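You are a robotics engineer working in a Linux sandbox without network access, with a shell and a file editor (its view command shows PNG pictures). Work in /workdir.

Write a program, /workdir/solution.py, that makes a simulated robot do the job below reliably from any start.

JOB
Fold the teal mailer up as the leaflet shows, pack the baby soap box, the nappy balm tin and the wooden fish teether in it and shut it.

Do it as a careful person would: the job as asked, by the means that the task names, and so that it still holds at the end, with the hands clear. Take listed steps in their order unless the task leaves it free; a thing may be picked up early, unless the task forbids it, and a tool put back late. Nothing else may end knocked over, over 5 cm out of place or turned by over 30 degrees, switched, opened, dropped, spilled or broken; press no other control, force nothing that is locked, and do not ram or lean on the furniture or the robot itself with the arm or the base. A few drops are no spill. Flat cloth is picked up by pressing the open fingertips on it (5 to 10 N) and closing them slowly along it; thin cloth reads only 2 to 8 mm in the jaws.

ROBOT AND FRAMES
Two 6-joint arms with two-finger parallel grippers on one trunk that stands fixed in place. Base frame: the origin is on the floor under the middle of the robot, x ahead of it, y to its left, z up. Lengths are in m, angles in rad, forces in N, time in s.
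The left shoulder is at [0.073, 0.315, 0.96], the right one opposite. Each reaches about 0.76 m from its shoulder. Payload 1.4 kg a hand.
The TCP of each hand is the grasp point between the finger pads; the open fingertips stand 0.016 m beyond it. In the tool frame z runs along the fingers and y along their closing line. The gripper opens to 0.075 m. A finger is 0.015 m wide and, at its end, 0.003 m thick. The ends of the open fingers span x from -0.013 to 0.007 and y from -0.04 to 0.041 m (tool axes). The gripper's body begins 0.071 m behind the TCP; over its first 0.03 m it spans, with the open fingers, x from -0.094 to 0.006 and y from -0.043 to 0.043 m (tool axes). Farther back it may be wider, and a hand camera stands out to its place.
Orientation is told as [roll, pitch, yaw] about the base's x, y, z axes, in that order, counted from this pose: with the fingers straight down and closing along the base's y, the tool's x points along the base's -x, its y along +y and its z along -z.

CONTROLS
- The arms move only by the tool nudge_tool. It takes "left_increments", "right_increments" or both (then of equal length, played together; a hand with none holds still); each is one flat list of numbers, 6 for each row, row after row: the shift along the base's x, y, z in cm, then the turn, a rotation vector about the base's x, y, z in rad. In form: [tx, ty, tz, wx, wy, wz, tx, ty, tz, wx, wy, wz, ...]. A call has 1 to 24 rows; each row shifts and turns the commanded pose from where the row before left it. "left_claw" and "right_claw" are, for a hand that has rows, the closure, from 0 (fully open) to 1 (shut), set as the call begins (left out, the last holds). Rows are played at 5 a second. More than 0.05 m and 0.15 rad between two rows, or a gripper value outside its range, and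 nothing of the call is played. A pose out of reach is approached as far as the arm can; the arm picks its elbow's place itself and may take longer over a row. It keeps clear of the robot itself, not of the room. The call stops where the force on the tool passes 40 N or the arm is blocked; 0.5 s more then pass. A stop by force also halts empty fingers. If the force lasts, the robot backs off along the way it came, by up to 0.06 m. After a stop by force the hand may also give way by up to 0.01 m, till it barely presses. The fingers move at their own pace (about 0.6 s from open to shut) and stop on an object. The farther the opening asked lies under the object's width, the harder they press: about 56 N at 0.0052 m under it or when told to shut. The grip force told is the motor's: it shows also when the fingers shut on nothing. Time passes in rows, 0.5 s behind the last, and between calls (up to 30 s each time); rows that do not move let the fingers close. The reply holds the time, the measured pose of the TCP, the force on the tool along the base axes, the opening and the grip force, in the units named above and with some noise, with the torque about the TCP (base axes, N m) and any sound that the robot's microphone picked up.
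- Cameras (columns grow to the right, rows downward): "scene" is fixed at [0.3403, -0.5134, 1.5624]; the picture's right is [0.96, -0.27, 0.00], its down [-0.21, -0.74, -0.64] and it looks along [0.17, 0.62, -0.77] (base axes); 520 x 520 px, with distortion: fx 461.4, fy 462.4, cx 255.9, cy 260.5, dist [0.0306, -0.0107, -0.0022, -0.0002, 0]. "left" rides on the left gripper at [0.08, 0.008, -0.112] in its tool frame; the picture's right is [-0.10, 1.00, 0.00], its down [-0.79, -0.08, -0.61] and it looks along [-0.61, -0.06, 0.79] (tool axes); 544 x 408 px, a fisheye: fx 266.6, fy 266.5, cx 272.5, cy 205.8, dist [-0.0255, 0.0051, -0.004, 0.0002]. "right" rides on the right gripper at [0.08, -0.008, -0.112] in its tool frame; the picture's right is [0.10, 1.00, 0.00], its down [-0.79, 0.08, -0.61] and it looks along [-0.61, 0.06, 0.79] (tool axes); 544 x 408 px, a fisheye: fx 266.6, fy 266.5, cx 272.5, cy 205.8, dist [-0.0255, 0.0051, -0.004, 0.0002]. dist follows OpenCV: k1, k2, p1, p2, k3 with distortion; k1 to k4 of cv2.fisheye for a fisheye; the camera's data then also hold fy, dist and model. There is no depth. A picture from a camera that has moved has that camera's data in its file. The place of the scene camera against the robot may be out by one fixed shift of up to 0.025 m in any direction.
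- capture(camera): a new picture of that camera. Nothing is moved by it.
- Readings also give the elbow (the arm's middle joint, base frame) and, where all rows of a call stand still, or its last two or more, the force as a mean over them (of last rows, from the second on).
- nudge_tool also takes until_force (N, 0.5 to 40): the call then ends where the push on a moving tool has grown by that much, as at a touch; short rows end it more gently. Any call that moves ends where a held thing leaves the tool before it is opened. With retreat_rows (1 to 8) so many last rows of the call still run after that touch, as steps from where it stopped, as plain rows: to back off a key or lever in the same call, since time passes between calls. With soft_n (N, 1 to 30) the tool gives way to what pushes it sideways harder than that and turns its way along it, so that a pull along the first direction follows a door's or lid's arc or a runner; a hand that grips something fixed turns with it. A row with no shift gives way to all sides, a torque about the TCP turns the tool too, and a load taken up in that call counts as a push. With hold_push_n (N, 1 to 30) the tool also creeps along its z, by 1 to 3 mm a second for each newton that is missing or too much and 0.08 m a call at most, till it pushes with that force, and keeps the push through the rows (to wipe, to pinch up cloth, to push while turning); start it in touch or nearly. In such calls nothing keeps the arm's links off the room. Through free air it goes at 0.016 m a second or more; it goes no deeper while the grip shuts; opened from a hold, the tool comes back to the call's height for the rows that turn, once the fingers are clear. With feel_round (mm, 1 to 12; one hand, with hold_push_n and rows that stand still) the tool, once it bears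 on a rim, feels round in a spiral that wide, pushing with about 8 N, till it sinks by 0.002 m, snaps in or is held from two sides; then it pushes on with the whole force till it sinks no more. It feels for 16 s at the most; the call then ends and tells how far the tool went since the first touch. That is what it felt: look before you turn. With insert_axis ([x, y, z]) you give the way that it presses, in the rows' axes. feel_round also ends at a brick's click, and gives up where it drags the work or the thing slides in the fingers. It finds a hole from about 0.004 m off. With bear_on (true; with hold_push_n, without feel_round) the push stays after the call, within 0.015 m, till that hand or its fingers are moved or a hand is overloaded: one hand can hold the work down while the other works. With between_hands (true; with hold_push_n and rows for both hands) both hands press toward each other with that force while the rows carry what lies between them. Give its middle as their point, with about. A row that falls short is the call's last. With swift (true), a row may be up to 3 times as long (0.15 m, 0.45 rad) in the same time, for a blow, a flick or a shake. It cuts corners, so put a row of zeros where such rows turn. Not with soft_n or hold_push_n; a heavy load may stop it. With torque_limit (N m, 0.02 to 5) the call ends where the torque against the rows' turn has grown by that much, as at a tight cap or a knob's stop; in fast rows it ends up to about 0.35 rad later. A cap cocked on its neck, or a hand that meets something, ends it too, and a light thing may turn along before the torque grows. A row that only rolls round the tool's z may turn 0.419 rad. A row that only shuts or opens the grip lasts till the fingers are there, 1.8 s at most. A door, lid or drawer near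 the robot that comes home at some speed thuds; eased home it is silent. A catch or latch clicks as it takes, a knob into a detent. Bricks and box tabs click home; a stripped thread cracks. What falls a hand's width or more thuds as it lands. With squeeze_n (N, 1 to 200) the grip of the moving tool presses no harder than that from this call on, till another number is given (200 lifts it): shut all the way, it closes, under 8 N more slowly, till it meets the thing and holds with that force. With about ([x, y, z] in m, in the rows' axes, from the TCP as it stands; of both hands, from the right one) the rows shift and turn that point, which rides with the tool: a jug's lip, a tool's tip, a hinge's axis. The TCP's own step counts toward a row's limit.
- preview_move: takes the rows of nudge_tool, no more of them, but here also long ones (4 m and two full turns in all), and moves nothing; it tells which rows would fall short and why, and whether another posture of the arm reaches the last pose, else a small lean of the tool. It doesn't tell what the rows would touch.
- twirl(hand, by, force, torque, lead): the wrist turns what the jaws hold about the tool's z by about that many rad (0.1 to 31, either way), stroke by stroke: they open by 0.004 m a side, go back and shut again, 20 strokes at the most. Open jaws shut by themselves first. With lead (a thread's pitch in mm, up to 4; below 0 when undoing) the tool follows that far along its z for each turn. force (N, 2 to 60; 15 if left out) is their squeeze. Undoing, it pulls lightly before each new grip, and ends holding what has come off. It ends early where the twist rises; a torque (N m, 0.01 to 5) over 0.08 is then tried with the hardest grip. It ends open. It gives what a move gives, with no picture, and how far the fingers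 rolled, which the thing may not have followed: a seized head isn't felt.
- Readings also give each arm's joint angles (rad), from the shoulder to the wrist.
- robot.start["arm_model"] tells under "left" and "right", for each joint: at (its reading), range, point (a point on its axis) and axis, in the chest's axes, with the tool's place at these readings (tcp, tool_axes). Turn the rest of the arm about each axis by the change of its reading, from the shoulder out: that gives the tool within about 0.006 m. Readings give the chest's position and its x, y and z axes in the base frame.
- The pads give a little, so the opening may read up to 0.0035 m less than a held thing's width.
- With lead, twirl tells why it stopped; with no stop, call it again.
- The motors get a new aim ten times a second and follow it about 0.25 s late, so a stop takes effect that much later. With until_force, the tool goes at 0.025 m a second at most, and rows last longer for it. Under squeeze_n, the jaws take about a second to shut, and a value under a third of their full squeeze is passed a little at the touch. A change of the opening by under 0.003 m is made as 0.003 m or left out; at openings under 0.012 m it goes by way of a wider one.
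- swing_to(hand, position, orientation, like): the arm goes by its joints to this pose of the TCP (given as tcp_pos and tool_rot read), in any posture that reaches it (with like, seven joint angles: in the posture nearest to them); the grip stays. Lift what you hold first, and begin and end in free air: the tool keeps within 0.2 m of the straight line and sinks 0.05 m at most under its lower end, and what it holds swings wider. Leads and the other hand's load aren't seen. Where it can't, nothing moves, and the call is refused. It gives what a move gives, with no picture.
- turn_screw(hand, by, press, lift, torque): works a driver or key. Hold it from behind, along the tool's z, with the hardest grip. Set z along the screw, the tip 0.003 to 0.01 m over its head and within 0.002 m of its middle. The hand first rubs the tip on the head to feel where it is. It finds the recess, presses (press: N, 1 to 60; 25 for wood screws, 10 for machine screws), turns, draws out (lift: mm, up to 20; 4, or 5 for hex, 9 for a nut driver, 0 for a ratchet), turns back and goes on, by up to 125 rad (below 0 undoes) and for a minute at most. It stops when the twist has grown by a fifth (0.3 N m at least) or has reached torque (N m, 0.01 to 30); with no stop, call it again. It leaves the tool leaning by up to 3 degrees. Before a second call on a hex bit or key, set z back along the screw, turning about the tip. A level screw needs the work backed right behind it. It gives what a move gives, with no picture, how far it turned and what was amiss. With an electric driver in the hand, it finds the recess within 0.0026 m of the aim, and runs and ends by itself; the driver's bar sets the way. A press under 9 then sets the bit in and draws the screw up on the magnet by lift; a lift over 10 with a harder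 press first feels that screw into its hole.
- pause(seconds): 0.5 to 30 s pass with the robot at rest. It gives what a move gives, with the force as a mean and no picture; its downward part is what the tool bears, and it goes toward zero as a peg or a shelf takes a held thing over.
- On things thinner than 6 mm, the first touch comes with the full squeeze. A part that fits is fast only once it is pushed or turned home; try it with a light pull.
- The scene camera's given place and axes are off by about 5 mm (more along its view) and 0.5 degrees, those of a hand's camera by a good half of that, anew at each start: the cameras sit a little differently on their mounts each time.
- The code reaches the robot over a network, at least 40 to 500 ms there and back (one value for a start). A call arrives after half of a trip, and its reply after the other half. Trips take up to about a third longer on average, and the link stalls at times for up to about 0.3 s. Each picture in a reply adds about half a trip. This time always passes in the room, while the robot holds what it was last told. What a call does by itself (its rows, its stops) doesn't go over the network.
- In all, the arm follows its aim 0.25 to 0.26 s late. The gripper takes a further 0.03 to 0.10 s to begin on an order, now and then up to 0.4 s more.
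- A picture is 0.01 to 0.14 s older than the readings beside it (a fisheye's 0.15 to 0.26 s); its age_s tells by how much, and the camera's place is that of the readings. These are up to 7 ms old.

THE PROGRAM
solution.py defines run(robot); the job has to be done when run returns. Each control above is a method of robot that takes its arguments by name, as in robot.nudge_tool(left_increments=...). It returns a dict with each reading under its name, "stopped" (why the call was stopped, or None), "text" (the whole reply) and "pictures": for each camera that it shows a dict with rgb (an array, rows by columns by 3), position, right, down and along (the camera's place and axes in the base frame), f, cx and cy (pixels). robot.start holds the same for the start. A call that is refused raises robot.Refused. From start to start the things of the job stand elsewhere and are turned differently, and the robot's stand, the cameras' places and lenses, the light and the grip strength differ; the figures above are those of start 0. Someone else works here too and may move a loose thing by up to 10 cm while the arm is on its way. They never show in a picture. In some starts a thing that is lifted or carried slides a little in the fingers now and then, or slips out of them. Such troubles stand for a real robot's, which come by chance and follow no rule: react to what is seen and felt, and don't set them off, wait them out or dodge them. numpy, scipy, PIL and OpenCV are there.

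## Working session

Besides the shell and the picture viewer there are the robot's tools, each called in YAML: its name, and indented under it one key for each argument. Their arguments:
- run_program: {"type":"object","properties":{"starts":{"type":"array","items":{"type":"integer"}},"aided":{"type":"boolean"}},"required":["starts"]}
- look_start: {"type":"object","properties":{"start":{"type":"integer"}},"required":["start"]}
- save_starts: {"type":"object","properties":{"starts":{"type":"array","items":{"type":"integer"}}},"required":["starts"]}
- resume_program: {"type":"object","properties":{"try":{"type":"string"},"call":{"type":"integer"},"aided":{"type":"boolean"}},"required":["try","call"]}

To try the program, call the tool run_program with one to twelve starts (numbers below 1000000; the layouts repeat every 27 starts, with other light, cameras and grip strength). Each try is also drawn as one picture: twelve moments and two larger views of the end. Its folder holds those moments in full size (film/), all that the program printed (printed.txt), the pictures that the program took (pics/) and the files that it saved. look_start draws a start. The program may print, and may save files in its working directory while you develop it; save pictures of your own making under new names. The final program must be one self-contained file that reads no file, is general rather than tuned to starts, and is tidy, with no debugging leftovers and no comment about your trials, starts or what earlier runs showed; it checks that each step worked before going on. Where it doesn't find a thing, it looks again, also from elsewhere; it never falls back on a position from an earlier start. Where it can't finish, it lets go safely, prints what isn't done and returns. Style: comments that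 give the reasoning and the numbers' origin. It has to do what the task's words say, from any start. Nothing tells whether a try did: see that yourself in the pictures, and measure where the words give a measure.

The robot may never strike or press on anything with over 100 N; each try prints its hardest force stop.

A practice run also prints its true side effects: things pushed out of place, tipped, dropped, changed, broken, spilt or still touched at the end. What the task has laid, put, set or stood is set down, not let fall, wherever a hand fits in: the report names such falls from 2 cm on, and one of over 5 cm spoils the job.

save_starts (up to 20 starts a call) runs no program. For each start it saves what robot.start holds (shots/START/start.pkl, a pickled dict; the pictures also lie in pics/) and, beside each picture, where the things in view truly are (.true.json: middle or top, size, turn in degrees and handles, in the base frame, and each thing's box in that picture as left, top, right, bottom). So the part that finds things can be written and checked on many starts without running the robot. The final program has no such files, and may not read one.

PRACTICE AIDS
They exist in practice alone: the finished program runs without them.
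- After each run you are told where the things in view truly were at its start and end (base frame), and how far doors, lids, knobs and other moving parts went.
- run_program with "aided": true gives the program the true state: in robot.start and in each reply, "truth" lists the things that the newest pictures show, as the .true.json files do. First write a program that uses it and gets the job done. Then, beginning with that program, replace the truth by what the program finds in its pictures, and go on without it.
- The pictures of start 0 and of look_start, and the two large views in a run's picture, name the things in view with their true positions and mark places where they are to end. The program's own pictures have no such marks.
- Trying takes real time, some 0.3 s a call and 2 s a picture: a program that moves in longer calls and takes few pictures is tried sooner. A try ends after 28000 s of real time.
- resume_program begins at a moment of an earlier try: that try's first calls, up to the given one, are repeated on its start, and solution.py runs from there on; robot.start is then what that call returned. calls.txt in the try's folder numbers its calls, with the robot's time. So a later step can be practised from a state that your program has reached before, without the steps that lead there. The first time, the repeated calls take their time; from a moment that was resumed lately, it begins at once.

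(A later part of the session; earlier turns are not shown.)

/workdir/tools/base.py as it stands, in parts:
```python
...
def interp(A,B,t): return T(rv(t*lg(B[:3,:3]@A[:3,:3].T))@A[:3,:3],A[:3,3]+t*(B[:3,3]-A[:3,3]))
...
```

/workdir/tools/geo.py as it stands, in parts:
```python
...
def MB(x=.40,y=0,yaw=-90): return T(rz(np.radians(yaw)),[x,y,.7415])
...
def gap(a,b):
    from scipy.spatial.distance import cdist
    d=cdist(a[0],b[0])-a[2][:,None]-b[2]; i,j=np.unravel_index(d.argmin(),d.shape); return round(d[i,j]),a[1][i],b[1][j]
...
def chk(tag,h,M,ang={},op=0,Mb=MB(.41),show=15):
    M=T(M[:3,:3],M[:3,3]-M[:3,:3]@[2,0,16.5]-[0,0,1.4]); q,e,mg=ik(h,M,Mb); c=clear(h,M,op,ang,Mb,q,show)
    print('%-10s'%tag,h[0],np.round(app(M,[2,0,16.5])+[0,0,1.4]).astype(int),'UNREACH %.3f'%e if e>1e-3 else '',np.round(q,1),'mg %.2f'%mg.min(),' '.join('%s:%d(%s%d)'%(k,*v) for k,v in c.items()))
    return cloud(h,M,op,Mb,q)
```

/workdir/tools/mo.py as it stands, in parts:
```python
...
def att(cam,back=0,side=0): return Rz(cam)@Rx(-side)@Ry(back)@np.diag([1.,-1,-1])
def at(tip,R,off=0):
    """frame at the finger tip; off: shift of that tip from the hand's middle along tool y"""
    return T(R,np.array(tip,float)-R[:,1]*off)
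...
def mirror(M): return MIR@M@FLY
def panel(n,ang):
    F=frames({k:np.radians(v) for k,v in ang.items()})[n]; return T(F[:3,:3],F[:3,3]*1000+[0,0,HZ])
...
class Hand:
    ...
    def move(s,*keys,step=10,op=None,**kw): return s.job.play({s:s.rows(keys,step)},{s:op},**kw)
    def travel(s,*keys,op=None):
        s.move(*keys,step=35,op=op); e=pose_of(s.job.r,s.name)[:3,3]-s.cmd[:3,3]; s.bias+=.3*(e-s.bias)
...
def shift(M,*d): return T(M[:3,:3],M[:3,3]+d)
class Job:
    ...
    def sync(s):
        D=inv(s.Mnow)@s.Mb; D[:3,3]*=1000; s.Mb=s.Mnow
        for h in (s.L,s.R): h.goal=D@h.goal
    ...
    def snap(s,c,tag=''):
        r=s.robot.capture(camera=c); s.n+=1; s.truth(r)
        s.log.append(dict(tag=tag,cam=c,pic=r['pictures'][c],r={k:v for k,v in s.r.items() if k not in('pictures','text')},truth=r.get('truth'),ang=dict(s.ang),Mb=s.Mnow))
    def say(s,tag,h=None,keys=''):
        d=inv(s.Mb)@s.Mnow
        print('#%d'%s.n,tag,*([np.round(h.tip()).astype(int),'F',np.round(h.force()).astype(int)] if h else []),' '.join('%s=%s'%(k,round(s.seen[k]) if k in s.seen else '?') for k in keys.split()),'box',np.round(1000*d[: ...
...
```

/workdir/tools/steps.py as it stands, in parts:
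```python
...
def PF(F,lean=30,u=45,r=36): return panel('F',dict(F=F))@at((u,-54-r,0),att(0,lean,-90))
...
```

```bash
cd /workdir; cat tools/box.py; cat tools/geo.py; cat tools/dev.py; cat tools/cam.py; cat tools/mont.py
```

```text
from base import *
from cam import *
TH=0.0028
def _panels():
    P={}
    def add(n,parent,pivot,axis,pts,free):
        P[n]=dict(parent=parent,pivot=np.r_[np.array(pivot)/1000,0],axis=np.array(axis,float),pts=np.array(pts)/1000,free=free)
    def sym(r): return r+[(-u,v) for u,v in r[::-1]]
    add('base',None,(0,0),(1,0,0),sym([(103.3,-54),(103.3,54)]),[])
    add('F','base',(0,-54),(-1,0,0),[(11.5,-112.6),(99.8,-112.6),(99.8,-54),(-99.8,-54),(-99.8,-112.6),(-11.5,-112.6)],[0,4])
    add('B','base',(0,54),(1,0,0),sym([(99.8,54),(99.8,111.9)]),[])
    add('lid','B',(0,111.9),(1,0,0),sym([(92.3,111.9),(92.3,216.6)]),[])
    add('tuck','lid',(0,216.6),(1,0,0),sym([(88.5,216.6),(86.5,254),(82,264),(72,269.7)]),[0,1,2,3,4,5,6])
    for s,n in ((1,'R'),(-1,'L')):
        def side(name,parent,u,pts,free):
            add(name+n,parent,(s*u,0),(0,-s,0),[(s*a,b) for a,b in pts],free)
        ear=[(99.8,57),(146,57),(150.3,61),(150.3,94.3),(126.3,109.1),(99.8,110.6)]
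        side('eF','F',99.8,[(a,-b) for a,b in ear],[0,2,3,4])
        side('eB','B',99.8,ear,[0,2,3,4])
        side('o','base',103.3,[(103.3,-56.1),(161.4,-56.1),(161.4,56.1),(103.3,56.1)],[0,2])
        side('t','o'+n,161.4,[(161.4,-52),(168.1,-52),(168.1,52),(161.4,52)],[])
        side('i','t'+n,168.1,[(168.1,-52.1),(224.9,-49.1),(224.9,49.1),(168.1,52.1)],[0,1,2])
        side('w','lid',92.3,[(92.3,113.5),(100,115),(110,120),(122,131),(133,145.3),(141,159),(141,194),(92.3,210.2)],[1,2,3,4,5,6])
    return P
PAN=_panels(); HINGES=[n for n in PAN if n!='base']
def frames(ang):
    F={}
    for n,p in PAN.items():
        if p['parent'] is None: F[n]=np.eye(4); continue
        R=rod(p['axis'],ang.get(n,0.)); F[n]=F[p['parent']]@T(R,p['pivot']-R@p['pivot'])
    return F
def tealness(rgb):
    f=cv2.GaussianBlur(rgb.astype(np.float32),(0,0),0.7)
    return ((f[...,1]+f[...,2])/2-f[...,0])/(f.mean(-1)+12)
def cam_pose(p): return T(Rot.from_matrix(np.c_[p['right'],p['down'],p['along']]).as_matrix(),p['position'])
def with_pose(p,M):
    q=dict(p); q.update(position=M[:3,3],right=M[:3,0],down=M[:3,1],along=M[:3,2]); return q
def draw(p,Mbox,ang,im=None,s=2):
    im=cv2.resize(p['rgb'],None,fx=s,fy=s,interpolation=cv2.INTER_CUBIC) if im is None else im
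    for n,F in frames(ang).items():
        q=PAN[n]['pts']; t=np.linspace(0,1,8)[:,None,None]
        e=(q*(1-t)+np.roll(q,-1,0)*t).transpose(1,0,2).reshape(-1,2)
        uv=project(p,app(Mbox@F,np.c_[e,np.zeros(len(e))]))
        cv2.polylines(im,[np.int32(((uv+.5)*s-.5)*16)],True,(255,60,0),1,cv2.LINE_AA,4)
    return im
"""offline clearance model: hand + wrist against the mailer's panels, all in the box frame, mm"""
from dev import *
from scipy.optimize import minimize
ST=pickle.load(open('/workdir/shots/9/start.pkl','rb')); ARM={h:Arm(ST,h) for h in('left','right')}
def seg(a,b,st=5):
    a,b=np.array(a,float),np.array(b,float); n=max(1,int(np.linalg.norm(b-a)/st)); return [a+(b-a)*i/n for i in range(n+1)]
OUT=[(5,16.5),(-1,16.5),(-4,13.6),(-14,3),(-25,-9.5),(-42,-28),(-64,-40),(-82,-47),(-94,-53),(-94,-62),(5,-62),(5,16.5)]
def hand_pts(op,h):
    P=[];L=[]
    fl=[p for a,b in zip(OUT,OUT[1:]) for p in seg(a,b,4)]+[np.array([x,z]) for x in range(-80,5,10) for z in range(-55,10,10) if x>np.interp(z,[-53,-47,-40,-28,-9.5,3,13.6],[-94,-82,-64,-42,-25,-14,-4])]
    for s in(1,-1):
        for x,z in fl:
            for t in (0,2+.29*(16.5-z)): P.append((x,s*(op/2+t),z)); L.append('f%+d'%s)
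    for x in np.linspace(-94,6,9):
        for y in np.linspace(-43,43,8):
            for z in np.linspace(-101,-62,4):
                if x in(-94,6) or abs(y)==43 or z in(-101,-62): P.append((x,y,z)); L.append('body')
    for z in range(-110,-200,-15):
        for a in np.arange(0,6.28,.5): P.append((-44+31*np.cos(a),31*np.sin(a),z)); L.append('cyl')
    cy=8 if h=='left' else -8
    for d in np.ndindex(3,3,3): P.append(np.array([80,cy,-112])+15*(np.array(d)-1)); L.append('cam')
    for p in seg((-10,0,-125),(70,cy,-125),10): P.append(p); L.append('cam')
    return np.array(P,float),np.array(L)
_HP={}
def poly_d(P,q):
    a=q;b=np.roll(q,-1,0);e=b-a; d=P[:,None,:2]-a; t=np.clip((d*e).sum(-1)/(e*e).sum(-1),0,1)
    m=np.linalg.norm(d-t[...,None]*e,axis=-1).min(1); cr=e[:,0]*d[...,1]-e[:,1]*d[...,0]
    ins=(cr>=0).all(1)|(cr<=0).all(1)
    return np.hypot(np.where(ins,0,m),P[:,2])-1.4
def MB(x=.40,y=0,yaw=-90): return T(rz(np.radians(yaw)),[x,y,.7415])
def tool_pose(tip,R,op=0,fin=0):
    t=np.array([2,fin*(op/2+1),16.5]); return T(R,np.array(tip,float)-R@t)
def ik(h,M,Mb):
    W=Mb@T(M[:3,:3],M[:3,3]/1000); a=ARM[h]; d=W[:2,3]-a.pt[0][:2]; best=None
    for r in (0,1.3,-1.3):
        q,e=a.ik(W,[np.sign(a.ax[0][2])*np.arctan2(d[1],d[0]),.6,1.4,.6,1.57,r],it=25)
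        if best is None or e<best[1]: best=(q,e)
        if e<1e-4: break
    q,e=best; mg=np.minimum(q-a.rng[:,0],a.rng[:,1]-q); return q,e,mg
def cloud(h,M,op,Mb=None,q=None):
    if (op,h) not in _HP: _HP[op,h]=hand_pts(op,h)
    P,L=_HP[op,h]; P=app(M,P); r=np.zeros(len(P))
    if q is not None:
        pts=app(inv(Mb),ARM[h].fk(q,True)[1])*1000
        X=np.array(seg(pts[2],pts[3],20)+seg(pts[3],pts[4],15)+seg(pts[4],pts[5],15)); P=np.r_[P,X]; L=np.r_[L,['arm']*len(X)]; r=np.r_[r,np.full(len(X),36.)]
    return P,L,r
def clear(h,M,op,ang,Mb=None,q=None,show=15):
    P,L,r=cloud(h,M,op,Mb,q); F=frames({k:np.radians(v) for k,v in ang.items()}); out={}
    for n,f in F.items():
        if abs(f[2,3])<1e-6 and f[2,2]>.9999: continue
        g=f.copy(); g[:3,3]*=1000; d=poly_d(app(inv(g),P),PAN[n]['pts']*1000)-r; i=d.argmin()
        if d[i]<show: out[n]=(round(d[i]),L[i],round(np.linalg.norm(P[i]-app(M,[2,0,16.5]))))
    far=np.linalg.norm(P-app(M,[2,0,16.5]),axis=1)>op/2+25; z=P[:,2]-r; i=np.where(far,z,1e9).argmin()
    if z[i]<show: out['table']=(round(z[i]),L[i],0)
    return out
def check(tag,h,tip,o,ang={},op=0,fin=0,Mb=MB(),show=15):
    R=ori(*o) if len(o)==3 and np.ndim(o)==1 else o
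    M=tool_pose(tip,R,op,fin); q,e,mg=ik(h,M,Mb); c=clear(h,M,op,ang,Mb,q,show)
    print('%-8s'%tag,h[0],np.round(tip).astype(int),o if np.ndim(o)==1 else '','UNREACH %.3f'%e if e>1e-3 else '','mg %.2f(j%d)'%(mg.min(),mg.argmin()),' '.join('%s:%d(%s%d)'%(k,*v) for k,v in c.items()))
    return cloud(h,M,op,Mb,q)
def gap(a,b):
    from scipy.spatial.distance import cdist
    d=cdist(a[0],b[0])-a[2][:,None]-b[2]; i,j=np.unravel_index(d.argmin(),d.shape); return round(d[i,j]),a[1][i],b[1][j]
def on(n,u,v,ang,off=0):
    f=frames({k:np.radians(x) for k,x in ang.items()})[n]; return app(f,np.array([u,v,off])/1000)*1000
from mo import att,at,panel,mirror,shift,Rx,Ry,Rz
def chk(tag,h,M,ang={},op=0,Mb=MB(.41),show=15):
    M=T(M[:3,:3],M[:3,3]-M[:3,:3]@[2,0,16.5]-[0,0,1.4]); q,e,mg=ik(h,M,Mb); c=clear(h,M,op,ang,Mb,q,show)
    print('%-10s'%tag,h[0],np.round(app(M,[2,0,16.5])+[0,0,1.4]).astype(int),'UNREACH %.3f'%e if e>1e-3 else '',np.round(q,1),'mg %.2f'%mg.min(),' '.join('%s:%d(%s%d)'%(k,*v) for k,v in c.items()))
    return cloud(h,M,op,Mb,q)
from flat import *
from scipy.optimize import least_squares
def grav(arm,q):
    M,pts,axs,fr=arm.fk(q,True)
    com=[(1,(pts[1]+pts[2])/2,1.4),(2,(pts[2]+pts[3])/2,1.0),(3,pts[4],.45),(4,pts[5],.4),(5,app(M,[-.044,0,-.085]),.6)]
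    return np.array([sum(axs[i]@np.cross(c-pts[i],[0,0,-9.8*m]) for k,c,m in com if k>=i) for i in range(6)])
def dq_of(arm,x,q): return x[6:12]+x[12:18]*grav(arm,q)+x[18:24]*(q-arm.at)
def calib9():
    if os.path.exists('/workdir/v/cal9.pkl'): return pickle.load(open('/workdir/v/cal9.pkl','rb'))
    D=pickle.load(open('/workdir/v/c4.pkl','rb')); st=pickle.load(open('/workdir/shots/9/start.pkl','rb')); out={}
    for h,rows in D.items():
        arm=Arm(st,h)
        def res(x):
            o=[]
            for q,g,d,C,X,_,_n in rows:
                A=arm.fk(q+dq_of(arm,x,q))@X@T(rv(x[3:6]),x[:3])@inv(X); B=C@inv(X)
                o.append(np.r_[1000*(A-B)[:3,3],150*lg(A[:3,:3]@B[:3,:3].T)])
            return np.r_[np.ravel(o),x[:3]/.003,x[3:6]/.006,x[6:12]/.05,x[12:]/.02]
        out[h]=least_squares(res,np.zeros(24),loss='cauchy').x
    pickle.dump(out,open('/workdir/v/cal9.pkl','wb')); return out
SH={'front wall':'F','back wall':'B','lid':'lid','tuck flap':'tuck'}
for a,b in (('right','R'),('left','L')):
    for k,v in (('front ear','eF'),('back ear','eB'),('outer wall','o'),('wall top','t'),('inner wall','i'),('lid wing','w')): SH[a+' '+k]=v+b
def true_state(tr):
    ang={}; piv={}; Mb=None
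    for t in tr or []:
        n=t['name'][12:]
        if t['name']=='teal mailer': Mb=T(rz(np.radians(t['yaw'])),t['centre']); tilt=t['tilt']
        if n in SH: ang[SH[n]]=t['now']; piv[SH[n]]=np.array(t['pivot'])
    if Mb is not None and tilt<2:
        F=frames({k:np.radians(v) for k,v in ang.items()}); A=[[0,0,0]];B=[Mb[:3,3]]
        for k in ('F','B','oL','oR'):
            if k in piv: A.append(PAN[k]['pivot']); B.append(piv[k])
        if len(A)>3:
            A=np.array(A,float)[:,:2];B=np.array(B)[:,:2]; a=(A-A.mean(0))@[1,1j]; c=(B-B.mean(0))@[1,1j]
            R=rz(np.angle((c*a.conj()).sum())); Mb=T(R,np.r_[B.mean(0)-R[:2,:2]@A.mean(0),.7415])
    return Mb,ang
KP=np.array([200,160,170,17,16,9.])
TIP=np.array([0,0,.0165])
class Dev(Bot):
    def __init__(s,robot,start=9):
        st=pickle.load(open('/workdir/shots/%d/start.pkl'%start,'rb')); super().__init__(robot,st)
        s.cal=calib9(); s.ang={}; s.tp={'left':TIP,'right':TIP}; s.upd()
        if s.r['time_s']>0:
            pass
    def upd(s,r=None):
        Mb,ang=true_state((r or s.r).get('truth')); s.ang.update(ang); s.seen=ang
        if Mb is not None: s.Mnow=Mb
        if not hasattr(s,'Mb'): s.Mb=getattr(s,'Mnow',None)
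    def sync(s): s.upd(); s.Mb=s.Mnow
    def true(s,h,M=None):
        a=s.arm[h]; M=s.pose(h) if M is None else M; q,_=a.ik(M,q_of(s.r,h)); return a.fk(q+dq_of(a,s.cal[h],q))
    def read(s,h,Mt):
        a=s.arm[h]; qt,e=s.solve(h,Mt); q=qt
        for _ in range(3): q=qt-dq_of(a,s.cal[h],q)
        return a.fk(q)@inv(a.fk(qt))@Mt
    def P(s,h,p,R):
        R=s.Mb[:3,:3]@R; t=app(s.Mb,np.array(p[:3])/1000.); t[2]=.74+p[2]/1000
        M=s.read(h,T(R,t-R@s.tp[h]))
        if len(p)>3:
            a=s.arm[h]; q,_=s.solve(h,M); A,pts,axs,_=a.fk(q,True)
            M=a.fk(q+np.cross(axs,t-pts)@(s.Mb[:3,:3]@np.array(p[3:],float))/KP)@inv(A)@M
        return M
    def tip(s,h):
        t=app(s.true(h),s.tp[h]); p=app(inv(s.Mnow),t); p[2]=t[2]-.74; return np.round(p*1000,1)
    def to(s,h,ps,R,step=.01,claw=None,**kw):
        ps=ps if isinstance(ps,list) else [ps]
        r=s.go(h,[s.P(h,p,R) for p in ps],step=step,claw=claw,**kw); s.upd(); return r
    def hop(s,h,p,R,claw=None):
        r=s.fly(h,s.P(h,p,R),claw); s.upd(); return r
    def say(s,tag,h,keys):
        s.upd(); d=inv(s.Mb)@s.Mnow
        print(tag,s.tip(h),'F',np.round(s.Mb[:3,:3].T@s.force(h)).astype(int),' '.join('%s=%s'%(k,round(s.seen[k]) if k in s.seen else '?') for k in keys.split()),'box',np.round(1000*d[:2,3]).astype(int),round(np.degrees(np.arctan2(d[1,0],d[0,0]))))
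    def snap(s,c,tag=''):
        p=super().snap(c,tag); s.r['truth']=s.log[-1]['truth']; s.upd(); return p
def lean(az,tilt,xdir):
    """tool z leans by tilt (deg) towards the azimuth az (deg, box frame); xdir: azimuth of tool x"""
    a,t,x=np.radians([az,tilt,xdir]); return rv(np.array([np.sin(a),-np.cos(a),0])*t)@tool([0,0,-1],[np.cos(x),np.sin(x),0])
def _look(s,h,tag=''):
    """flat blank only: true tool pose from the hand's picture"""
    s.r.update(s.robot.pause(seconds=.5)); p=s.snap(h,tag); x=s.cal[h]; M=s.pose(h); X=inv(M)@cam_pose(p)@T(rv(x[3:6]),x[:3])
    C,r,ok,H,m,P=fit_cam(with_pose(p,s.true(h)@X),s.Mnow,(10,6,4,3,2)); Mt=C@inv(X)
    t=app(Mt,TIP); q=app(inv(s.Mnow),t); q[2]=t[2]-.74
    return np.round(q*1000,1)
Dev.look=_look
def _touch(s,h,p,R,deep=7):
    """down on to the table at p; returns the table's z in the model's terms"""
    s.to(h,[(p[0],p[1],8),(p[0],p[1],-4,0,0,-2)],R,step=.006); return s.tip(h)[2]
Dev.touch=_touch
def guarded(f):
    def run(robot):
        b=Dev(robot)
        try: f(b,robot)
        except Abort:
            import traceback; print('ABORT at line',[x.lineno for x in traceback.extract_tb(sys.exc_info()[2]) if 'solution' in x.filename])
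            for c in ('scene','left','right'): b.snap(c,'abort')
        b.save()
        if hasattr(robot,'_n'): print('calls',robot._n)
    return run
def _bear(s,h,n,rows=8):
    s.r=s.robot.nudge_tool(**{h+'_increments':[0.]*6*rows},hold_push_n=n,bear_on=True)
    print('bear',np.round(s.force(h)),s.tip(h),[l for l in s.r['text'].split('\n') if not l.startswith(('time_s','left_','right_','chest','left joints','right joints','stops so far'))])
    s.cmd[h]=s.pose(h)
Dev.bear=_bear
def _F(s,h): return s.Mb[:3,:3].T@s.force(h)
Dev.F=_F
def _press(s,h,p,R,n):
    s.to(h,[(p[0],p[1],12),(p[0],p[1],1,0,0,-n/2)],R,step=.006); f=n/2
    for _ in range(3):
        e=n-s.F(h)[2]
        if abs(e)<3: break
        f+=e*.8; s.to(h,(p[0],p[1],1,0,0,-f),R,step=.006)
    print('press',s.tip(h),np.round(s.F(h)))
Dev.press=_press
def _finger(s,h,R,op):
    s.tp[h]=TIP+np.array([-.001,-np.sign(R[2,1])*(op/2+1.5)/1000 if op else 0,0]); return 1-op/75
Dev.finger=_finger
def ori(az,tilt,xdir):
    """the hand's body lies towards azimuth az (deg, box frame) from the tip"""
    return lean(az+180,tilt,xdir)
import numpy as np, cv2
def project(p,P):
    P=np.asarray(P,float); d=P-np.asarray(p['position'])
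    x=d@np.asarray(p['right']); y=d@np.asarray(p['down']); z=d@np.asarray(p['along'])
    k=p['dist']
    if p['model']=='fisheye':
        r=np.hypot(x,y); th=np.arctan2(r,z); t2=th*th
        s=th*(1+t2*(k[0]+t2*(k[1]+t2*(k[2]+t2*k[3]))))/np.maximum(r,1e-9)
        u,v=x*s,y*s
    else:
        z=np.maximum(z,1e-3);a,b=x/z,y/z; r2=a*a+b*b; g=1+r2*(k[0]+r2*(k[1]+r2*k[4]))
        u=a*g+2*k[2]*a*b+k[3]*(r2+2*a*a); v=b*g+k[2]*(r2+2*b*b)+2*k[3]*a*b
    return np.stack([p['f']*u+p['cx'],p['fy']*v+p['cy']],-1)
def ray(p,uv):
    uv=np.asarray(uv,float).reshape(-1,1,2)
    K=np.array([[p['f'],0,p['cx']],[0,p['fy'],p['cy']],[0,0,1]])
    if p['model']=='fisheye': n=cv2.fisheye.undistortPoints(uv,K,np.asarray(p['dist'],float))
    else: n=cv2.undistortPoints(uv,K,np.asarray(p['dist'],float))
    n=n.reshape(-1,2)
    d=n[:,:1]*np.asarray(p['right'])+n[:,1:]*np.asarray(p['down'])+np.asarray(p['along'])
    return d/np.linalg.norm(d,axis=1,keepdims=True)
def onplane(p,uv,z):
    d=ray(p,uv); o=np.asarray(p['position']); return o+d*((z-o[2])/d[:,2:])
def ortho(p,o,u,v,w,h,res):
    a,b=np.meshgrid(np.arange(w)*res,np.arange(h)*res)
    P=np.asarray(o)+a[...,None]*np.asarray(u)+b[...,None]*np.asarray(v)
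    m=project(p,P).astype(np.float32)
    return cv2.remap(np.ascontiguousarray(p['rgb']),m[...,0],m[...,1],cv2.INTER_CUBIC)
import sys,pickle,numpy as np,cv2
def mont(ims,out,cols=3,labels=None,scale=1.0):
    h=max(i.shape[0] for i in ims); w=max(i.shape[1] for i in ims); rows=(len(ims)+cols-1)//cols
    W=np.zeros((rows*h,cols*w,3),np.uint8)
    for k,im in enumerate(ims):
        y,x=(k//cols)*h,(k%cols)*w; W[y:y+im.shape[0],x:x+im.shape[1]]=im
        if labels: cv2.putText(W,str(labels[k]),(x+4,y+16),0,0.55,(255,255,0),1,cv2.LINE_AA)
    if scale!=1: W=cv2.resize(W,None,fx=scale,fy=scale,interpolation=cv2.INTER_AREA if scale<1 else cv2.INTER_CUBIC)
    cv2.imwrite(out,W[...,::-1])
if __name__=='__main__':
    import glob
    d=glob.glob('/workdir/runs/%s*'%sys.argv[1])[0]
    L=pickle.load(open(d+'/log.pkl','rb'))
    idx=eval('list(range(len(L)))[%s]'%sys.argv[2]) if ':' in sys.argv[2] else eval('[%s]'%sys.argv[2])
    mont([L[i]['pic']['rgb'] for i in idx],'/workdir/v/a.png',int(sys.argv[3]) if len(sys.argv)>3 else 3,['%d %s'%(i,L[i]['tag']) for i in idx],float(sys.argv[4]) if len(sys.argv)>4 else 1)
```

```bash
cd /workdir; python3 tools/mont.py 046 0: 3 0.8; tail -20 runs/046_start9/printed.txt; tail -5 runs/046_start9/calls.txt; cat shots/9/pics/*scene*.true.json | head -c 2500
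```

```text
state 137.5_0.5599_-0.0204_0.8240_0.3262_0.0176_0.8042.pkl 0.0004 138.1
#3 free [ 30 -84  48] F [0 0 2] B=52 F=35 box [-1  0] -1
#5 up [ 39 -46  56] F [ 3 -1  3] B=52 F=77 box [ 4 11] 1
  touch [ 40.8 -46.5  40.2] [ 42.  -47.8  39.7] [ 2. -3.  4.]
r 38.81790391247014
#14 down [ 42 -48  40] F [ 2 -3  4] B=52 F=89 box [10 10] 0
#16 over [ 43 -25  35] F [-1  0  7] B=52 F=116 box [ 9 11] 1
#19 held [ 44 -49  40] F [-2  3  4] B=53 F=88 eFL=0 eBL=-1 box [12  6] 0
calls 19 {'F': 88, 'B': 53, 'lid': -21, 'eBR': -1, 'wR': 7, 'eBL': -1}
120 155.7 s nudge_tool
121 155.9 s capture
122 157.8 s nudge_tool
123 158.0 s capture
124 158.3 s capture
{"time_s": 0.0, "things": [{"name": "teal mailer", "centre": [0.333, 0.003, 0.741], "size": [0.206, 0.108, 0.003], "yaw": -91.0, "tilt": 0, "foot_top_z": [0.74, 0.743], "box": [207, 235, 292, 293]}, {"name": "baby soap box", "centre": [0.469, 0.451, 0.749], "size": [0.075, 0.048, 0.019], "yaw": 64.0, "tilt": 0, "foot_top_z": [0.74, 0.759], "box": [64, 166, 101, 199]}, {"name": "teal mailer inside", "top": [0.337, 0.003, 0.743], "size": [0.162, 0.081], "yaw": -91.0}, {"name": "nappy balm tin", "centre": [0.491, 0.267, 0.749], "size": [0.05, 0.05, 0.019], "yaw": -99.0, "tilt": 0, "foot_top_z": [0.74, 0.759]}, {"name": "wooden fish teether", "centre": [0.286, -0.413, 0.749], "size": [0.088, 0.046, 0.018], "yaw": 152.0, "tilt": 0, "foot_top_z": [0.74, 0.758], "box": [405, 289, 435, 323]}, {"name": "teal mailer right outer wall", "centre": [0.33, -0.13, 0.741], "moves": "turns", "axis": [-1.0, 0.02, 0.0], "pivot": [0.331, -0.101, 0.741], "now": -0.0, "shut_open": [90.0, 0.0], "box": [290, 250, 319, 297]}, {"name": "teal mailer right wall top", "centre": [0.329, -0.162, 0.741], "moves": "turns", "axis": [-1.0, 0.02, 0.0], "pivot": [0.329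, -0.159, 0.741], "now": 0.0, "shut_open": [90.0, 0.0], "box": [313, 260, 321, 296]}, {"name": "teal mailer right front ear", "centre": [0.249, -0.119, 0.741], "handles": [[0.252, -0.137, 0.741]], "moves": "turns", "axis": [-1.0, 0.02, 0.0], "pivot": [0.247, -0.095, 0.741], "now": -0.0, "shut_open": [90.0, 0.0], "box": [285, 293, 308, 316]}, {"name": "teal mailer right back ear", "centre": [0.412, -0.123, 0.741], "handles": [[0.408, -0.141, 0.741]], "moves": "turns", "axis": [-1.0, 0.02, 0.0], "pivot": [0.415, -0.099, 0.741], "now": 0.0, "shut_open": [90.0, 0.0]}, {"name": "teal mailer right inner wall", "centre": [0.329, -0.194, 0.741], "handles": [[0.328, -0.215, 0.741]], "moves": "turns", "axis": [-1.0, 0.02, 0.0], "pivot": [0.329, -0.165, 0.741], "now": 0.0, "shut_open": [90.0, 0.0], "box": [316, 263, 339, 298]}, {"name": "teal mailer front wall", "centre": [0.25, 0.005, 0.741], "moves": "turns", "axis": [0.02, 1.0, 0.0], "pivot": [0.279, 0.004, 0.741], "now": 0.0, "shut_open": [90.0, 0.0], "box": [203, 278, 289, 315]}, {"name": "teal mailer back wall", "centre": [0.416, 0.001, 0.741], "moves": "turns", "axis": [-0.02, -1.0, 0.0], "pivot": [0.387, 0.001, 0.741], "now": -0.0, "shut_open": [90.0, 0.0], "box": [216, 213, 292, 248]}, {"name": "teal mailer left wall top", "centre": [0.337, 0.167, 0.741], "moves": "turns", "axis": 
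```

View /workdir/v/a.png

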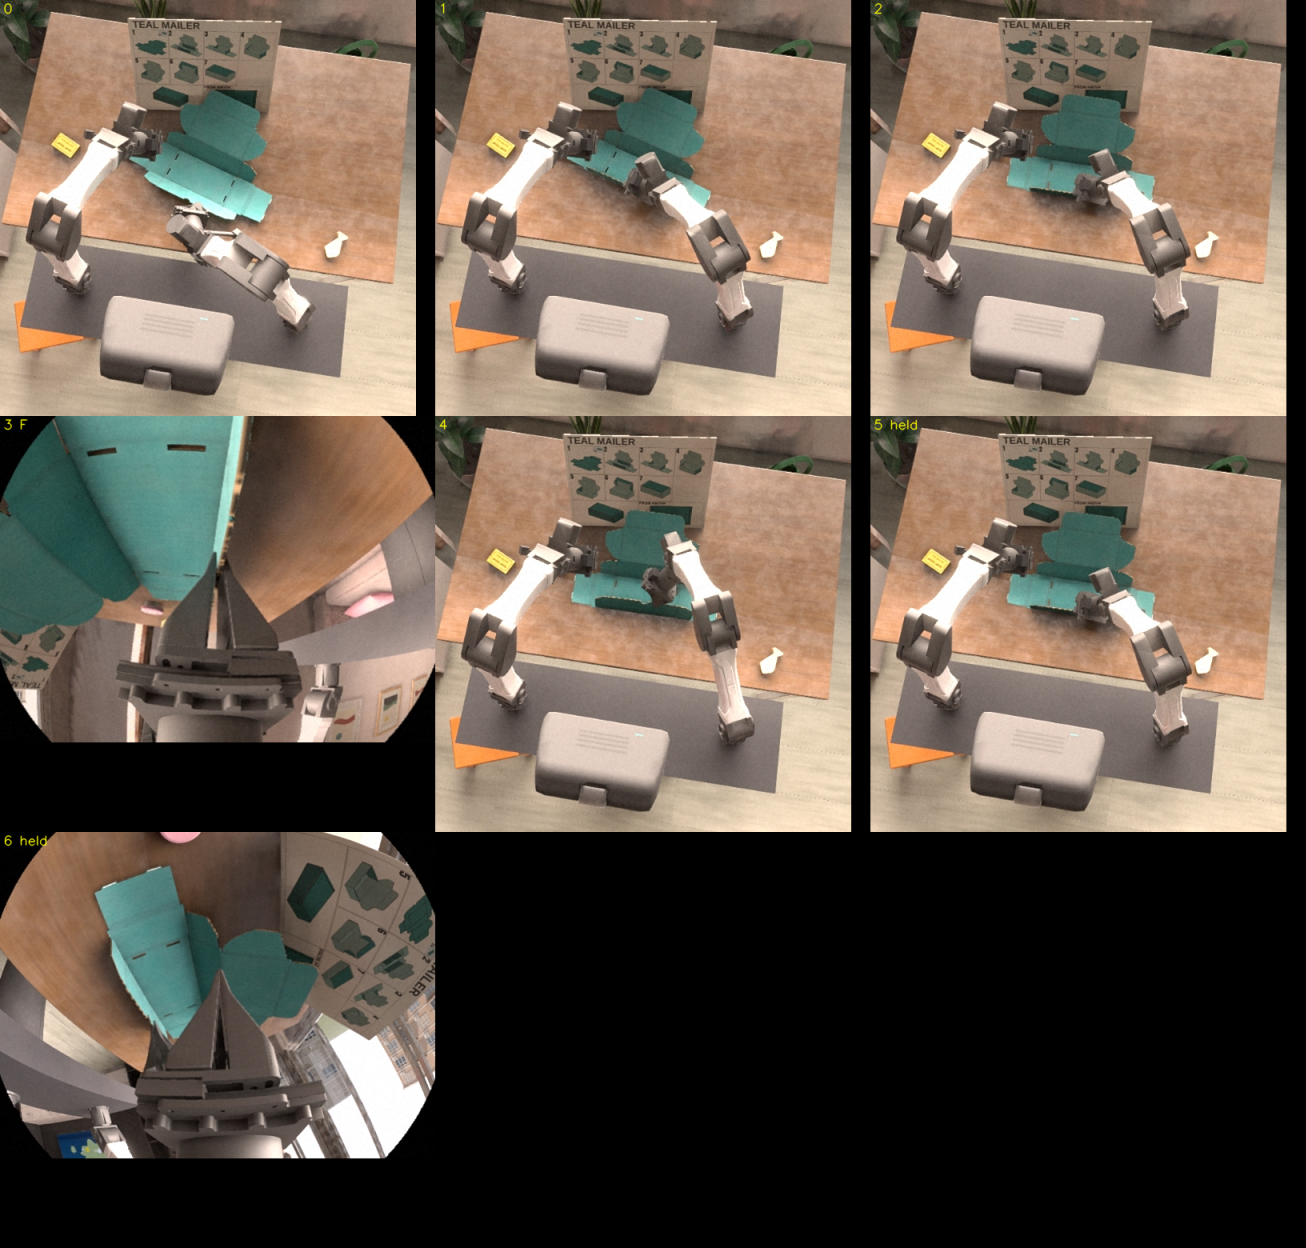

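```bash
cd /workdir; cat >> tools/steps.py <<'E'
def sd(h,M): return M if h.name=='right' else mirror(M)
def EF(a,F=90,r=36,z=22,off=-4): return at(app(panel('eFR',dict(F=F,eFR=a)),(99.8+r,-54-z,off)),att(-90,np.interp(a,[0,165],[25,-5]),45))
def EB(a,B=90,r=36,z=22,off=-4):
    k=[0,45,90,135,165]; return at(app(panel('eBR',dict(B=B,eBR=a)),(99.8+r,54+z,off)),att(-90,np.interp(a,k,[0,10,25,40,45]),np.interp(a,k,[55,50,40,25,20])))
E
cat > solution.py <<'E'
import sys; sys.path.insert(0,'/workdir/tools')
from steps import *
@guarded
def run(j,L,R):
    j.snap('scene'); j.sync(); h=L; S=lambda M: sd(h,M)
    h.travel(S(shift(EF(-25),20,0,70)),op=0); h.move(S(EF(-25)),step=15); j.snap('left'); j.say('at',h,'F B eFL')
    for a in (40,90,130,160):
        h.move(*[S(EF(x)) for x in np.linspace(a-40,a,3)],step=10); j.snap('scene'); j.say('ear %d'%a,h,'F B eFL')
    j.snap('left')
    h.move(S(EF(130)),S(EF(100)),S(EF(75)),step=12); h.move(S(shift(EF(70),20,0,60)),step=15); j.snap('scene'); j.snap('left'); j.say('off',h,'F B eFL')
E
cat > /tmp/t.py <<'E'
import sys; sys.path.insert(0,'/workdir/tools')
from geo import *; from steps import *
Mb=MB(.426,-.012,-90)
for a in (-25,0,40,90,130,160): chk('EF%d'%a,'left',mirror(EF(a)),dict(F=88,B=53,lid=-21,eFL=max(a,0)),0,Mb)
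for a in (-25,0,40,90,130,160): chk('EB%d'%a,'left',mirror(EB(a,53)),dict(F=88,B=53,lid=-21,eFL=88,eBL=max(a,0)),0,Mb)
E
python3 /tmp/t.py
```

```text
EF-25      l [-131  -73   23]  [ 0.2  0.5  2.6 -0.7  1.   0.6] mg 0.45 eFL:5(f+129)
EF0        l [-136  -58   23]  [ 0.2  0.5  2.5 -0.6  1.   0.6] mg 0.51 eFL:-1(f-14)
EF40       l [-130  -34   23]  [ 0.2  0.6  2.3 -0.3  0.9  0.5] mg 0.75 eFL:-1(f-117)
EF90       l [-104  -18   23]  [0.2 0.7 2.  0.  0.9 0.4] mg 0.82 eFL:1(f-14)
EF130      l [-80 -24  23]  [0.3 0.8 1.9 0.2 0.8 0.4] mg 0.79 eFL:0(f-14)
EF160      l [-67 -38  23]  [0.3 0.8 1.8 0.4 0.8 0.3] mg 0.77 F:12(f+14) eFL:0(f-14)
EB-25      l [-131   82    8]  [0.1 1.2 1.1 0.7 0.6 0.1] mg 0.58 eBL:0(f-131) table:10(f+10)
EB0        l [-136   70   17]  [0.1 1.2 1.2 0.7 0.6 0.1] mg 0.58 eBL:-1(f+114)
EB40       l [-130   51   31]  [0.1 0.9 1.7 0.3 0.7 0.3] mg 0.69 eBL:-1(f-16)
EB90       l [-104   38   41]  [ 0.2  0.6  2.1 -0.2  1.1  0.6] mg 0.98 eBL:0(f-14)
EB130      l [-80  43  37]  [ 0.4  0.6  2.2 -0.4  1.5  0.6] mg 0.89 eBL:2(f-14)
EB160      l [-67  54  29]  [ 0.5  0.6  2.1 -0.4  1.7  0.6] mg 0.92 F:12(cam130) B:14(f+14) eFL:13(cam132) eBL:2(f-14)
```

resume_program:
  try: "046_start9"
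  call: 122
  aided: true

```text
start 9: the program ran to its end; ended at 178 s after 17 calls; force stops 0; side effects: gift mailer front is still touched; picture: runs/047_start9/film.png
truly, at the start (base frame, m): teal mailer middle [0.333, 0.003, 0.741], turned -91.0 degrees; baby soap box middle [0.469, 0.451, 0.749], turned 64.0 degrees; teal mailer inside top [0.337, 0.003, 0.743], turned -91.0 degrees; nappy balm tin middle [0.491, 0.267, 0.749], turned -99.0 degrees; wooden fish teether middle [0.286, -0.413, 0.749], turned 152.0 degrees; teal mailer right outer wall middle [0.33, -0.13, 0.741], turned to -0.0 degrees (shut 90.0, open 0.0); teal mailer right wall top middle [0.329, -0.162, 0.741], turned to 0.0 degrees (shut 90.0, open 0.0); teal mailer right front ear middle [0.249, -0.119, 0.741], turned to -0.0 degrees (shut 90.0, open 0.0); teal mailer right back ear middle [0.412, -0.123, 0.741], turned to 0.0 degrees (shut 90.0, open 0.0); teal mailer right inner wall middle [0.329, -0.194, 0.741], turned to 0.0 degrees (shut 90.0, open 0.0); teal mailer front wall middle [0.25, 0.005, 0.741], turned to 0.0 degrees (shut 90.0, open 0.0); teal mailer back wall middle [0.416, 0.001, 0.741], turned to -0.0 degrees (shut 90.0, open 0.0); teal mailer left wall top middle [0.337, 0.167, 0.741], turned to 0.0 degrees (shut 90.0, open 0.0); teal mailer left outer wall middle [0.336, 0.135, 0.741], turned to -0.0 degrees (shut 90.0, open 0.0); teal mailer left front ear middle [0.254, 0.128, 0.741], turned to -0.0 degrees (shut 90.0, open 0.0); teal mailer left inner wall middle [0.338, 0.199, 0.741], turned to 0.0 degrees (shut 90.0, open 0.0)
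truly, at the end (base frame, m): teal mailer middle [0.426, -0.013, 0.741], turned -90.0 degrees; baby soap box middle [0.469, 0.451, 0.749], turned 64.0 degrees; teal mailer inside top [0.43, -0.013, 0.743], turned -90.0 degrees; nappy balm tin middle [0.491, 0.268, 0.749], turned -99.0 degrees; wooden fish teether middle [0.286, -0.413, 0.749], turned 152.0 degrees; teal mailer front wall middle [0.371, -0.013, 0.77], turned to 88.0 degrees (shut 90.0, open 0.0); teal mailer left front ear middle [0.394, 0.091, 0.77], turned to 81.6 degrees (shut 90.0, open 0.0); teal mailer right front ear middle [0.371, -0.136, 0.769], turned to 0.0 degrees (shut 90.0, open 0.0); teal mailer left outer wall middle [0.425, 0.12, 0.742], turned to 0.5 degrees (shut 90.0, open 0.0); teal mailer left wall top middle [0.425, 0.152, 0.742], turned to -0.0 degrees (shut 90.0, open 0.0); teal mailer left inner wall middle [0.425, 0.184, 0.742], turned to -0.0 degrees (shut 90.0, open 0.0); teal mailer right outer wall middle [0.426, -0.145, 0.742], turned to 0.7 degrees (shut 90.0, open 0.0); teal mailer left back ear middle [0.496, 0.111, 0.763], turned to -1.1 degrees (shut 90.0, open 0.0); teal mailer back wall middle [0.497, -0.012, 0.765], turned to 52.7 degrees (shut 90.0, open 0.0); teal mailer right wall top middle [0.426, -0.178, 0.742], turned to -0.0 degrees (shut 90.0, open 0.0); teal mailer right back ear middle [0.497, -0.136, 0.763], turned to -1.1 degrees (shut 90.0, open 0.0)
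truly, parts that move: teal mailer right outer wall turns from 90 (shut) to 0 (open) degrees: -0 at the start, -0 to 1.3 on the way, 0.7 at the end; teal mailer right wall top turns from 90 (shut) to 0 (open) degrees: 0 at the start, 0 to 0 on the way, -0 at the end; teal mailer right front ear turns from 90 (shut) to 0 (open) degrees: -0 at the start, -0 to -0 on the way, 0 at the end; teal mailer right back ear turns from 90 (shut) to 0 (open) degrees: 0 at the start, -1.2 to 0 on the way, -1.1 at the end; teal mailer right inner wall turns from 90 (shut) to 0 (open) degrees: 0 at the start, 0 to 0 on the way, -0 at the end; teal mailer front wall turns from 90 (shut) to 0 (open) degrees: 0 at the start, 0 to 115.6 on the way, 88 at the end; teal mailer back wall turns from 90 (shut) to 0 (open) degrees: -0 at the start, -0 to 52.7 on the way, 52.7 at the end; teal mailer left wall top turns from 90 (shut) to 0 (open) degrees: 0 at the start, 0 to 0 on the way, -0 at the end
state 157.8_0.4615_0.1905_0.9274_0.3656_-0.0486_0.8003.pkl 0.0003 157.8
#4 at [-130  -73   24] F [0 0 2] F=88 B=53 eFL=0 box [0 0] 0
#6 ear 40 [-131  -36   23] F [ 0 -3  2] F=88 B=53 eFL=40 box [0 0] 0
#8 ear 90 [-106  -18   22] F [-1 -3  1] F=88 B=53 eFL=83 box [0 0] 0
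#10 ear 130 [-81 -21  23] F [-1 -2  1] F=88 B=53 eFL=124 box [1 0] 0
#12 ear 160 [-69 -34  23] F [-1  0  1] F=88 B=53 eFL=154 box [1 0] 0
#17 off [-136  -21   82] F [ 0  4 -1] F=88 B=53 eFL=82 box [1 0] 0
calls 17 {'F': 88, 'B': 53, 'lid': -21, 'eBR': -1, 'wR': 7, 'eFL': 82, 'eBL': -1}
```

```bash
cd /workdir; cat >> tools/steps.py <<'E'
def CH(o,t,i,side,op=0,s=38,v=-10,back=15,off=-3):
    """inner finger's tip on the inner wall's outer face, s from its hinge"""
    p=app(panel('iR',dict(oR=o,tR=t,iR=i)),(168.1+s,v,off)); R=att(-90,back,side)
    return T(R,p+R[:,1]*np.sign(R[0,1])*op/2)
def ST(u,z,v=-10,back=20,side=0): return at((u,v,z),att(-90,back,side))
E
cat > /tmp/t.py <<'E'
import sys; sys.path.insert(0,'/workdir/tools')
from geo import *; from steps import *
Mb=MB(.426,-.012,-90); A=dict(F=88,B=75,lid=-21,eFL=88,eBL=88)
H=chk('hold','right',PF(90),A,3,Mb)
for o,t,i,side,op in ((15,0,0,45,0),(40,0,0,40,0),(60,0,0,30,44),(90,0,0,20,44),(90,45,0,10,44),(90,90,0,0,44),(90,90,30,0,44)):
    c=chk('%d %d %d'%(o,t,i),'left',mirror(CH(o,t,i,side,op)),dict(A,oL=o,tL=t,iL=i),op,Mb); print('    ',gap(c,H))
for u,z,op,i in ((83,25,44,45),(100,22,10,90)):
    c=chk('st','left',mirror(ST(u,z)),dict(A,oL=90,tL=90,iL=i),op,Mb); print('    ',gap(c,H))
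E
python3 /tmp/t.py
cat > solution.py <<'E'
import sys; sys.path.insert(0,'/workdir/tools')
from steps import *
@guarded
def run(j,L,R):
    j.snap('scene'); j.sync(); h=L; S=lambda M: sd(h,M); B=53
    h.travel(S(at((175,30,95),att(-90,0,50))),S(shift(EB(-10,B,z=26,r=40),40,0,45))); h.move(S(EB(-10,B,z=26,r=40)),step=15); j.snap('left'); j.say('at',h,'F B eBL')
    for a in (40,90,130,168):
        h.move(*[S(EB(x,B)) for x in np.linspace(a-40,a,3)],step=10); j.snap('scene'); j.say('ear %d'%a,h,'F B eBL')
    j.snap('left')
    h.move(S(EB(130,B)),S(EB(100,B)),S(EB(75,B)),step=12); h.move(S(shift(EB(70,B),20,0,60)),step=15); j.snap('scene'); j.snap('left'); j.say('off',h,'F B eFL eBL')
E
```

```text
hold       r [ 45 -54  37]  [ 0.6  0.5  2.   0.3  1.1 -1. ] mg 1.07 F:-1(f+19)
15 0 0     l [-203  -10   25]  [-0.1  0.6  2.1  0.1  0.8  0.2] mg 0.76 iL:-1(f+122)
     (226, np.str_('body'), np.str_('f-1'))
40 0 0     l [-184  -10   65]  [0.  0.5 2.1 0.2 0.9 0.2] mg 0.87 iL:-1(f+121)
     (196, np.str_('body'), np.str_('f-1'))
60 0 0     l [-176  -10   78]  [0.1 0.4 2.  0.3 1.1 0.3] mg 1.02 iL:-1(f-126)
     (161, np.str_('f-1'), np.str_('f-1'))
90 0 0     l [-127  -10   97]  [0.3 0.4 1.9 0.5 1.3 0.4] mg 1.07 iL:-1(f-124)
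     (103, np.str_('f-1'), np.str_('f-1'))
90 45 0    l [-95 -10  89]  [0.5 0.5 1.7 0.6 1.5 0.5] mg 0.95 iL:0(f-124)
     (62, np.str_('f-1'), np.str_('f-1'))
90 90 0    l [-81 -10  63]  [0.6 0.6 1.6 0.7 1.7 0.6] mg 0.87 eFL:11(f+122) oL:1(f+122) tL:1(f+122) iL:1(f-122)
     (31, np.str_('f-1'), np.str_('f-1'))
90 90 30   l [-84 -10  43]  [0.6 0.7 1.7 0.6 1.7 0.6] mg 0.94 eFL:3(f+122) eBL:15(f+130) oL:1(f+122) tL:2(f+130) iL:1(f-122)
     (38, np.str_('body'), np.str_('f-1'))
st         l [-83 -10  25]  [0.6 0.7 1.8 0.4 1.8 0.6] mg 1.12 eFL:2(f+123) eBL:10(f+143) oL:0(f+122) tL:0(f+143) iL:-1(f-122)
     (37, np.str_('body'), np.str_('f-1'))
st         l [-100  -10   22]  [0.6 0.6 1.8 0.4 1.8 0.5] mg 1.16 eFL:2(f+18) eBL:9(f+138) oL:0(f+16) tL:0(f-142) iL:0(f-16)
     (54, np.str_('body'), np.str_('f-1'))
```

resume_program:
  try: "047_start9"
  call: 137
  aided: true

```text
start 9: the program ran to its end; ended at 195 s after 17 calls; force stops 0; side effects: gift mailer front is still touched; picture: runs/048_start9/film.png
truly, at the start (base frame, m): teal mailer middle [0.333, 0.003, 0.741], turned -91.0 degrees; baby soap box middle [0.469, 0.451, 0.749], turned 64.0 degrees; teal mailer inside top [0.337, 0.003, 0.743], turned -91.0 degrees; nappy balm tin middle [0.491, 0.267, 0.749], turned -99.0 degrees; wooden fish teether middle [0.286, -0.413, 0.749], turned 152.0 degrees; teal mailer right outer wall middle [0.33, -0.13, 0.741], turned to -0.0 degrees (shut 90.0, open 0.0); teal mailer right wall top middle [0.329, -0.162, 0.741], turned to 0.0 degrees (shut 90.0, open 0.0); teal mailer right front ear middle [0.249, -0.119, 0.741], turned to -0.0 degrees (shut 90.0, open 0.0); teal mailer right back ear middle [0.412, -0.123, 0.741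], turned to 0.0 degrees (shut 90.0, open 0.0); teal mailer right inner wall middle [0.329, -0.194, 0.741], turned to 0.0 degrees (shut 90.0, open 0.0); teal mailer front wall middle [0.25, 0.005, 0.741], turned to 0.0 degrees (shut 90.0, open 0.0); teal mailer back wall middle [0.416, 0.001, 0.741], turned to -0.0 degrees (shut 90.0, open 0.0); teal mailer left wall top middle [0.337, 0.167, 0.741], turned to 0.0 degrees (shut 90.0, open 0.0); teal mailer left outer wall middle [0.336, 0.135, 0.741], turned to -0.0 degrees (shut 90.0, open 0.0); teal mailer left front ear middle [0.254, 0.128, 0.741], turned to -0.0 degrees (shut 90.0, open 0.0); teal mailer left inner wall middle [0.338, 0.199, 0.741], turned to 0.0 degrees (shut 90.0, open 0.0)
truly, at the end (base frame, m): teal mailer middle [0.425, -0.014, 0.741], turned -90.0 degrees; baby soap box middle [0.469, 0.451, 0.749], turned 64.0 degrees; teal mailer inside top [0.429, -0.014, 0.743], turned -90.0 degrees; nappy balm tin middle [0.491, 0.268, 0.749], turned -99.0 degrees; wooden fish teether middle [0.286, -0.413, 0.749], turned 152.0 degrees; teal mailer front wall middle [0.37, -0.013, 0.77], turned to 88.3 degrees (shut 90.0, open 0.0); teal mailer left back ear middle [0.476, 0.088, 0.778], turned to 84.8 degrees (shut 90.0, open 0.0); teal mailer right front ear middle [0.37, -0.137, 0.769], turned to 0.0 degrees (shut 90.0, open 0.0); teal mailer left lid wing middle [0.557, 0.099, 0.818], turned to 0.1 degrees (shut 90.0, open 0.0); teal mailer left front ear middle [0.394, 0.09, 0.77], turned to 81.6 degrees (shut 90.0, open 0.0); teal mailer left wall top middle [0.425, 0.151, 0.742], turned to -0.0 degrees (shut 90.0, open 0.0); teal mailer left outer wall middle [0.425, 0.119, 0.742], turned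 to 0.5 degrees (shut 90.0, open 0.0); teal mailer right outer wall middle [0.424, -0.146, 0.742], turned to 0.7 degrees (shut 90.0, open 0.0); teal mailer left inner wall middle [0.425, 0.183, 0.742], turned to -0.0 degrees (shut 90.0, open 0.0); teal mailer back wall middle [0.496, -0.014, 0.765], turned to 54.5 degrees (shut 90.0, open 0.0); teal mailer right wall top middle [0.424, -0.178, 0.742], turned to -0.0 degrees (shut 90.0, open 0.0)
truly, parts that move: teal mailer right outer wall turns from 90 (shut) to 0 (open) degrees: -0 at the start, -0 to 0.8 on the way, 0.7 at the end; teal mailer right wall top turns from 90 (shut) to 0 (open) degrees: 0 at the start, 0 to 0 on the way, -0 at the end; teal mailer right front ear turns from 90 (shut) to 0 (open) degrees: -0 at the start, -0 to -0 on the way, 0 at the end; teal mailer right back ear turns from 90 (shut) to 0 (open) degrees: 0 at the start, -1.1 to 0 on the way, -1.1 at the end; teal mailer right inner wall turns from 90 (shut) to 0 (open) degrees: 0 at the start, 0 to 0 on the way, -0 at the end; teal mailer front wall turns from 90 (shut) to 0 (open) degrees: 0 at the start, 0 to 88.3 on the way, 88.3 at the end; teal mailer back wall turns from 90 (shut) to 0 (open) degrees: -0 at the start, -0 to 60.4 on the way, 54.5 at the end; teal mailer left wall top turns from 90 (shut) to 0 (open) degrees: 0 at the start, 0 to 0 on the way, -0 at the end
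state 177.0_0.4012_0.1340_0.8401_0.3648_-0.0488_0.7999.pkl 0.0002 177.0
#4 at [-140   80   17] F [0 0 1] F=88 B=53 eBL=0 box [ 1 -1] 0
#6 ear 40 [-133   53   27] F [ 0  4 -3] F=88 B=60 eBL=35 box [ 1 -1] 0
#8 ear 90 [-107   39   39] F [ 0  3 -3] F=88 B=60 eBL=82 box [ 1 -1] 0
#10 ear 130 [-83  41  34] F [ 0  2 -1] F=88 B=60 eBL=122 box [ 1 -1] 0
#12 ear 168 [-67  55  25] F [-1  0  1] F=88 B=55 eBL=160 box [ 1 -1] 0
#17 off [-137   41   96] F [ 0  1 -1] F=88 B=54 eFL=82 eBL=85 box [ 1 -1] 0
calls 17 {'F': 88, 'B': 54, 'lid': -21, 'eBR': -1, 'wR': 7, 'eFL': 82, 'eBL': 85}
```

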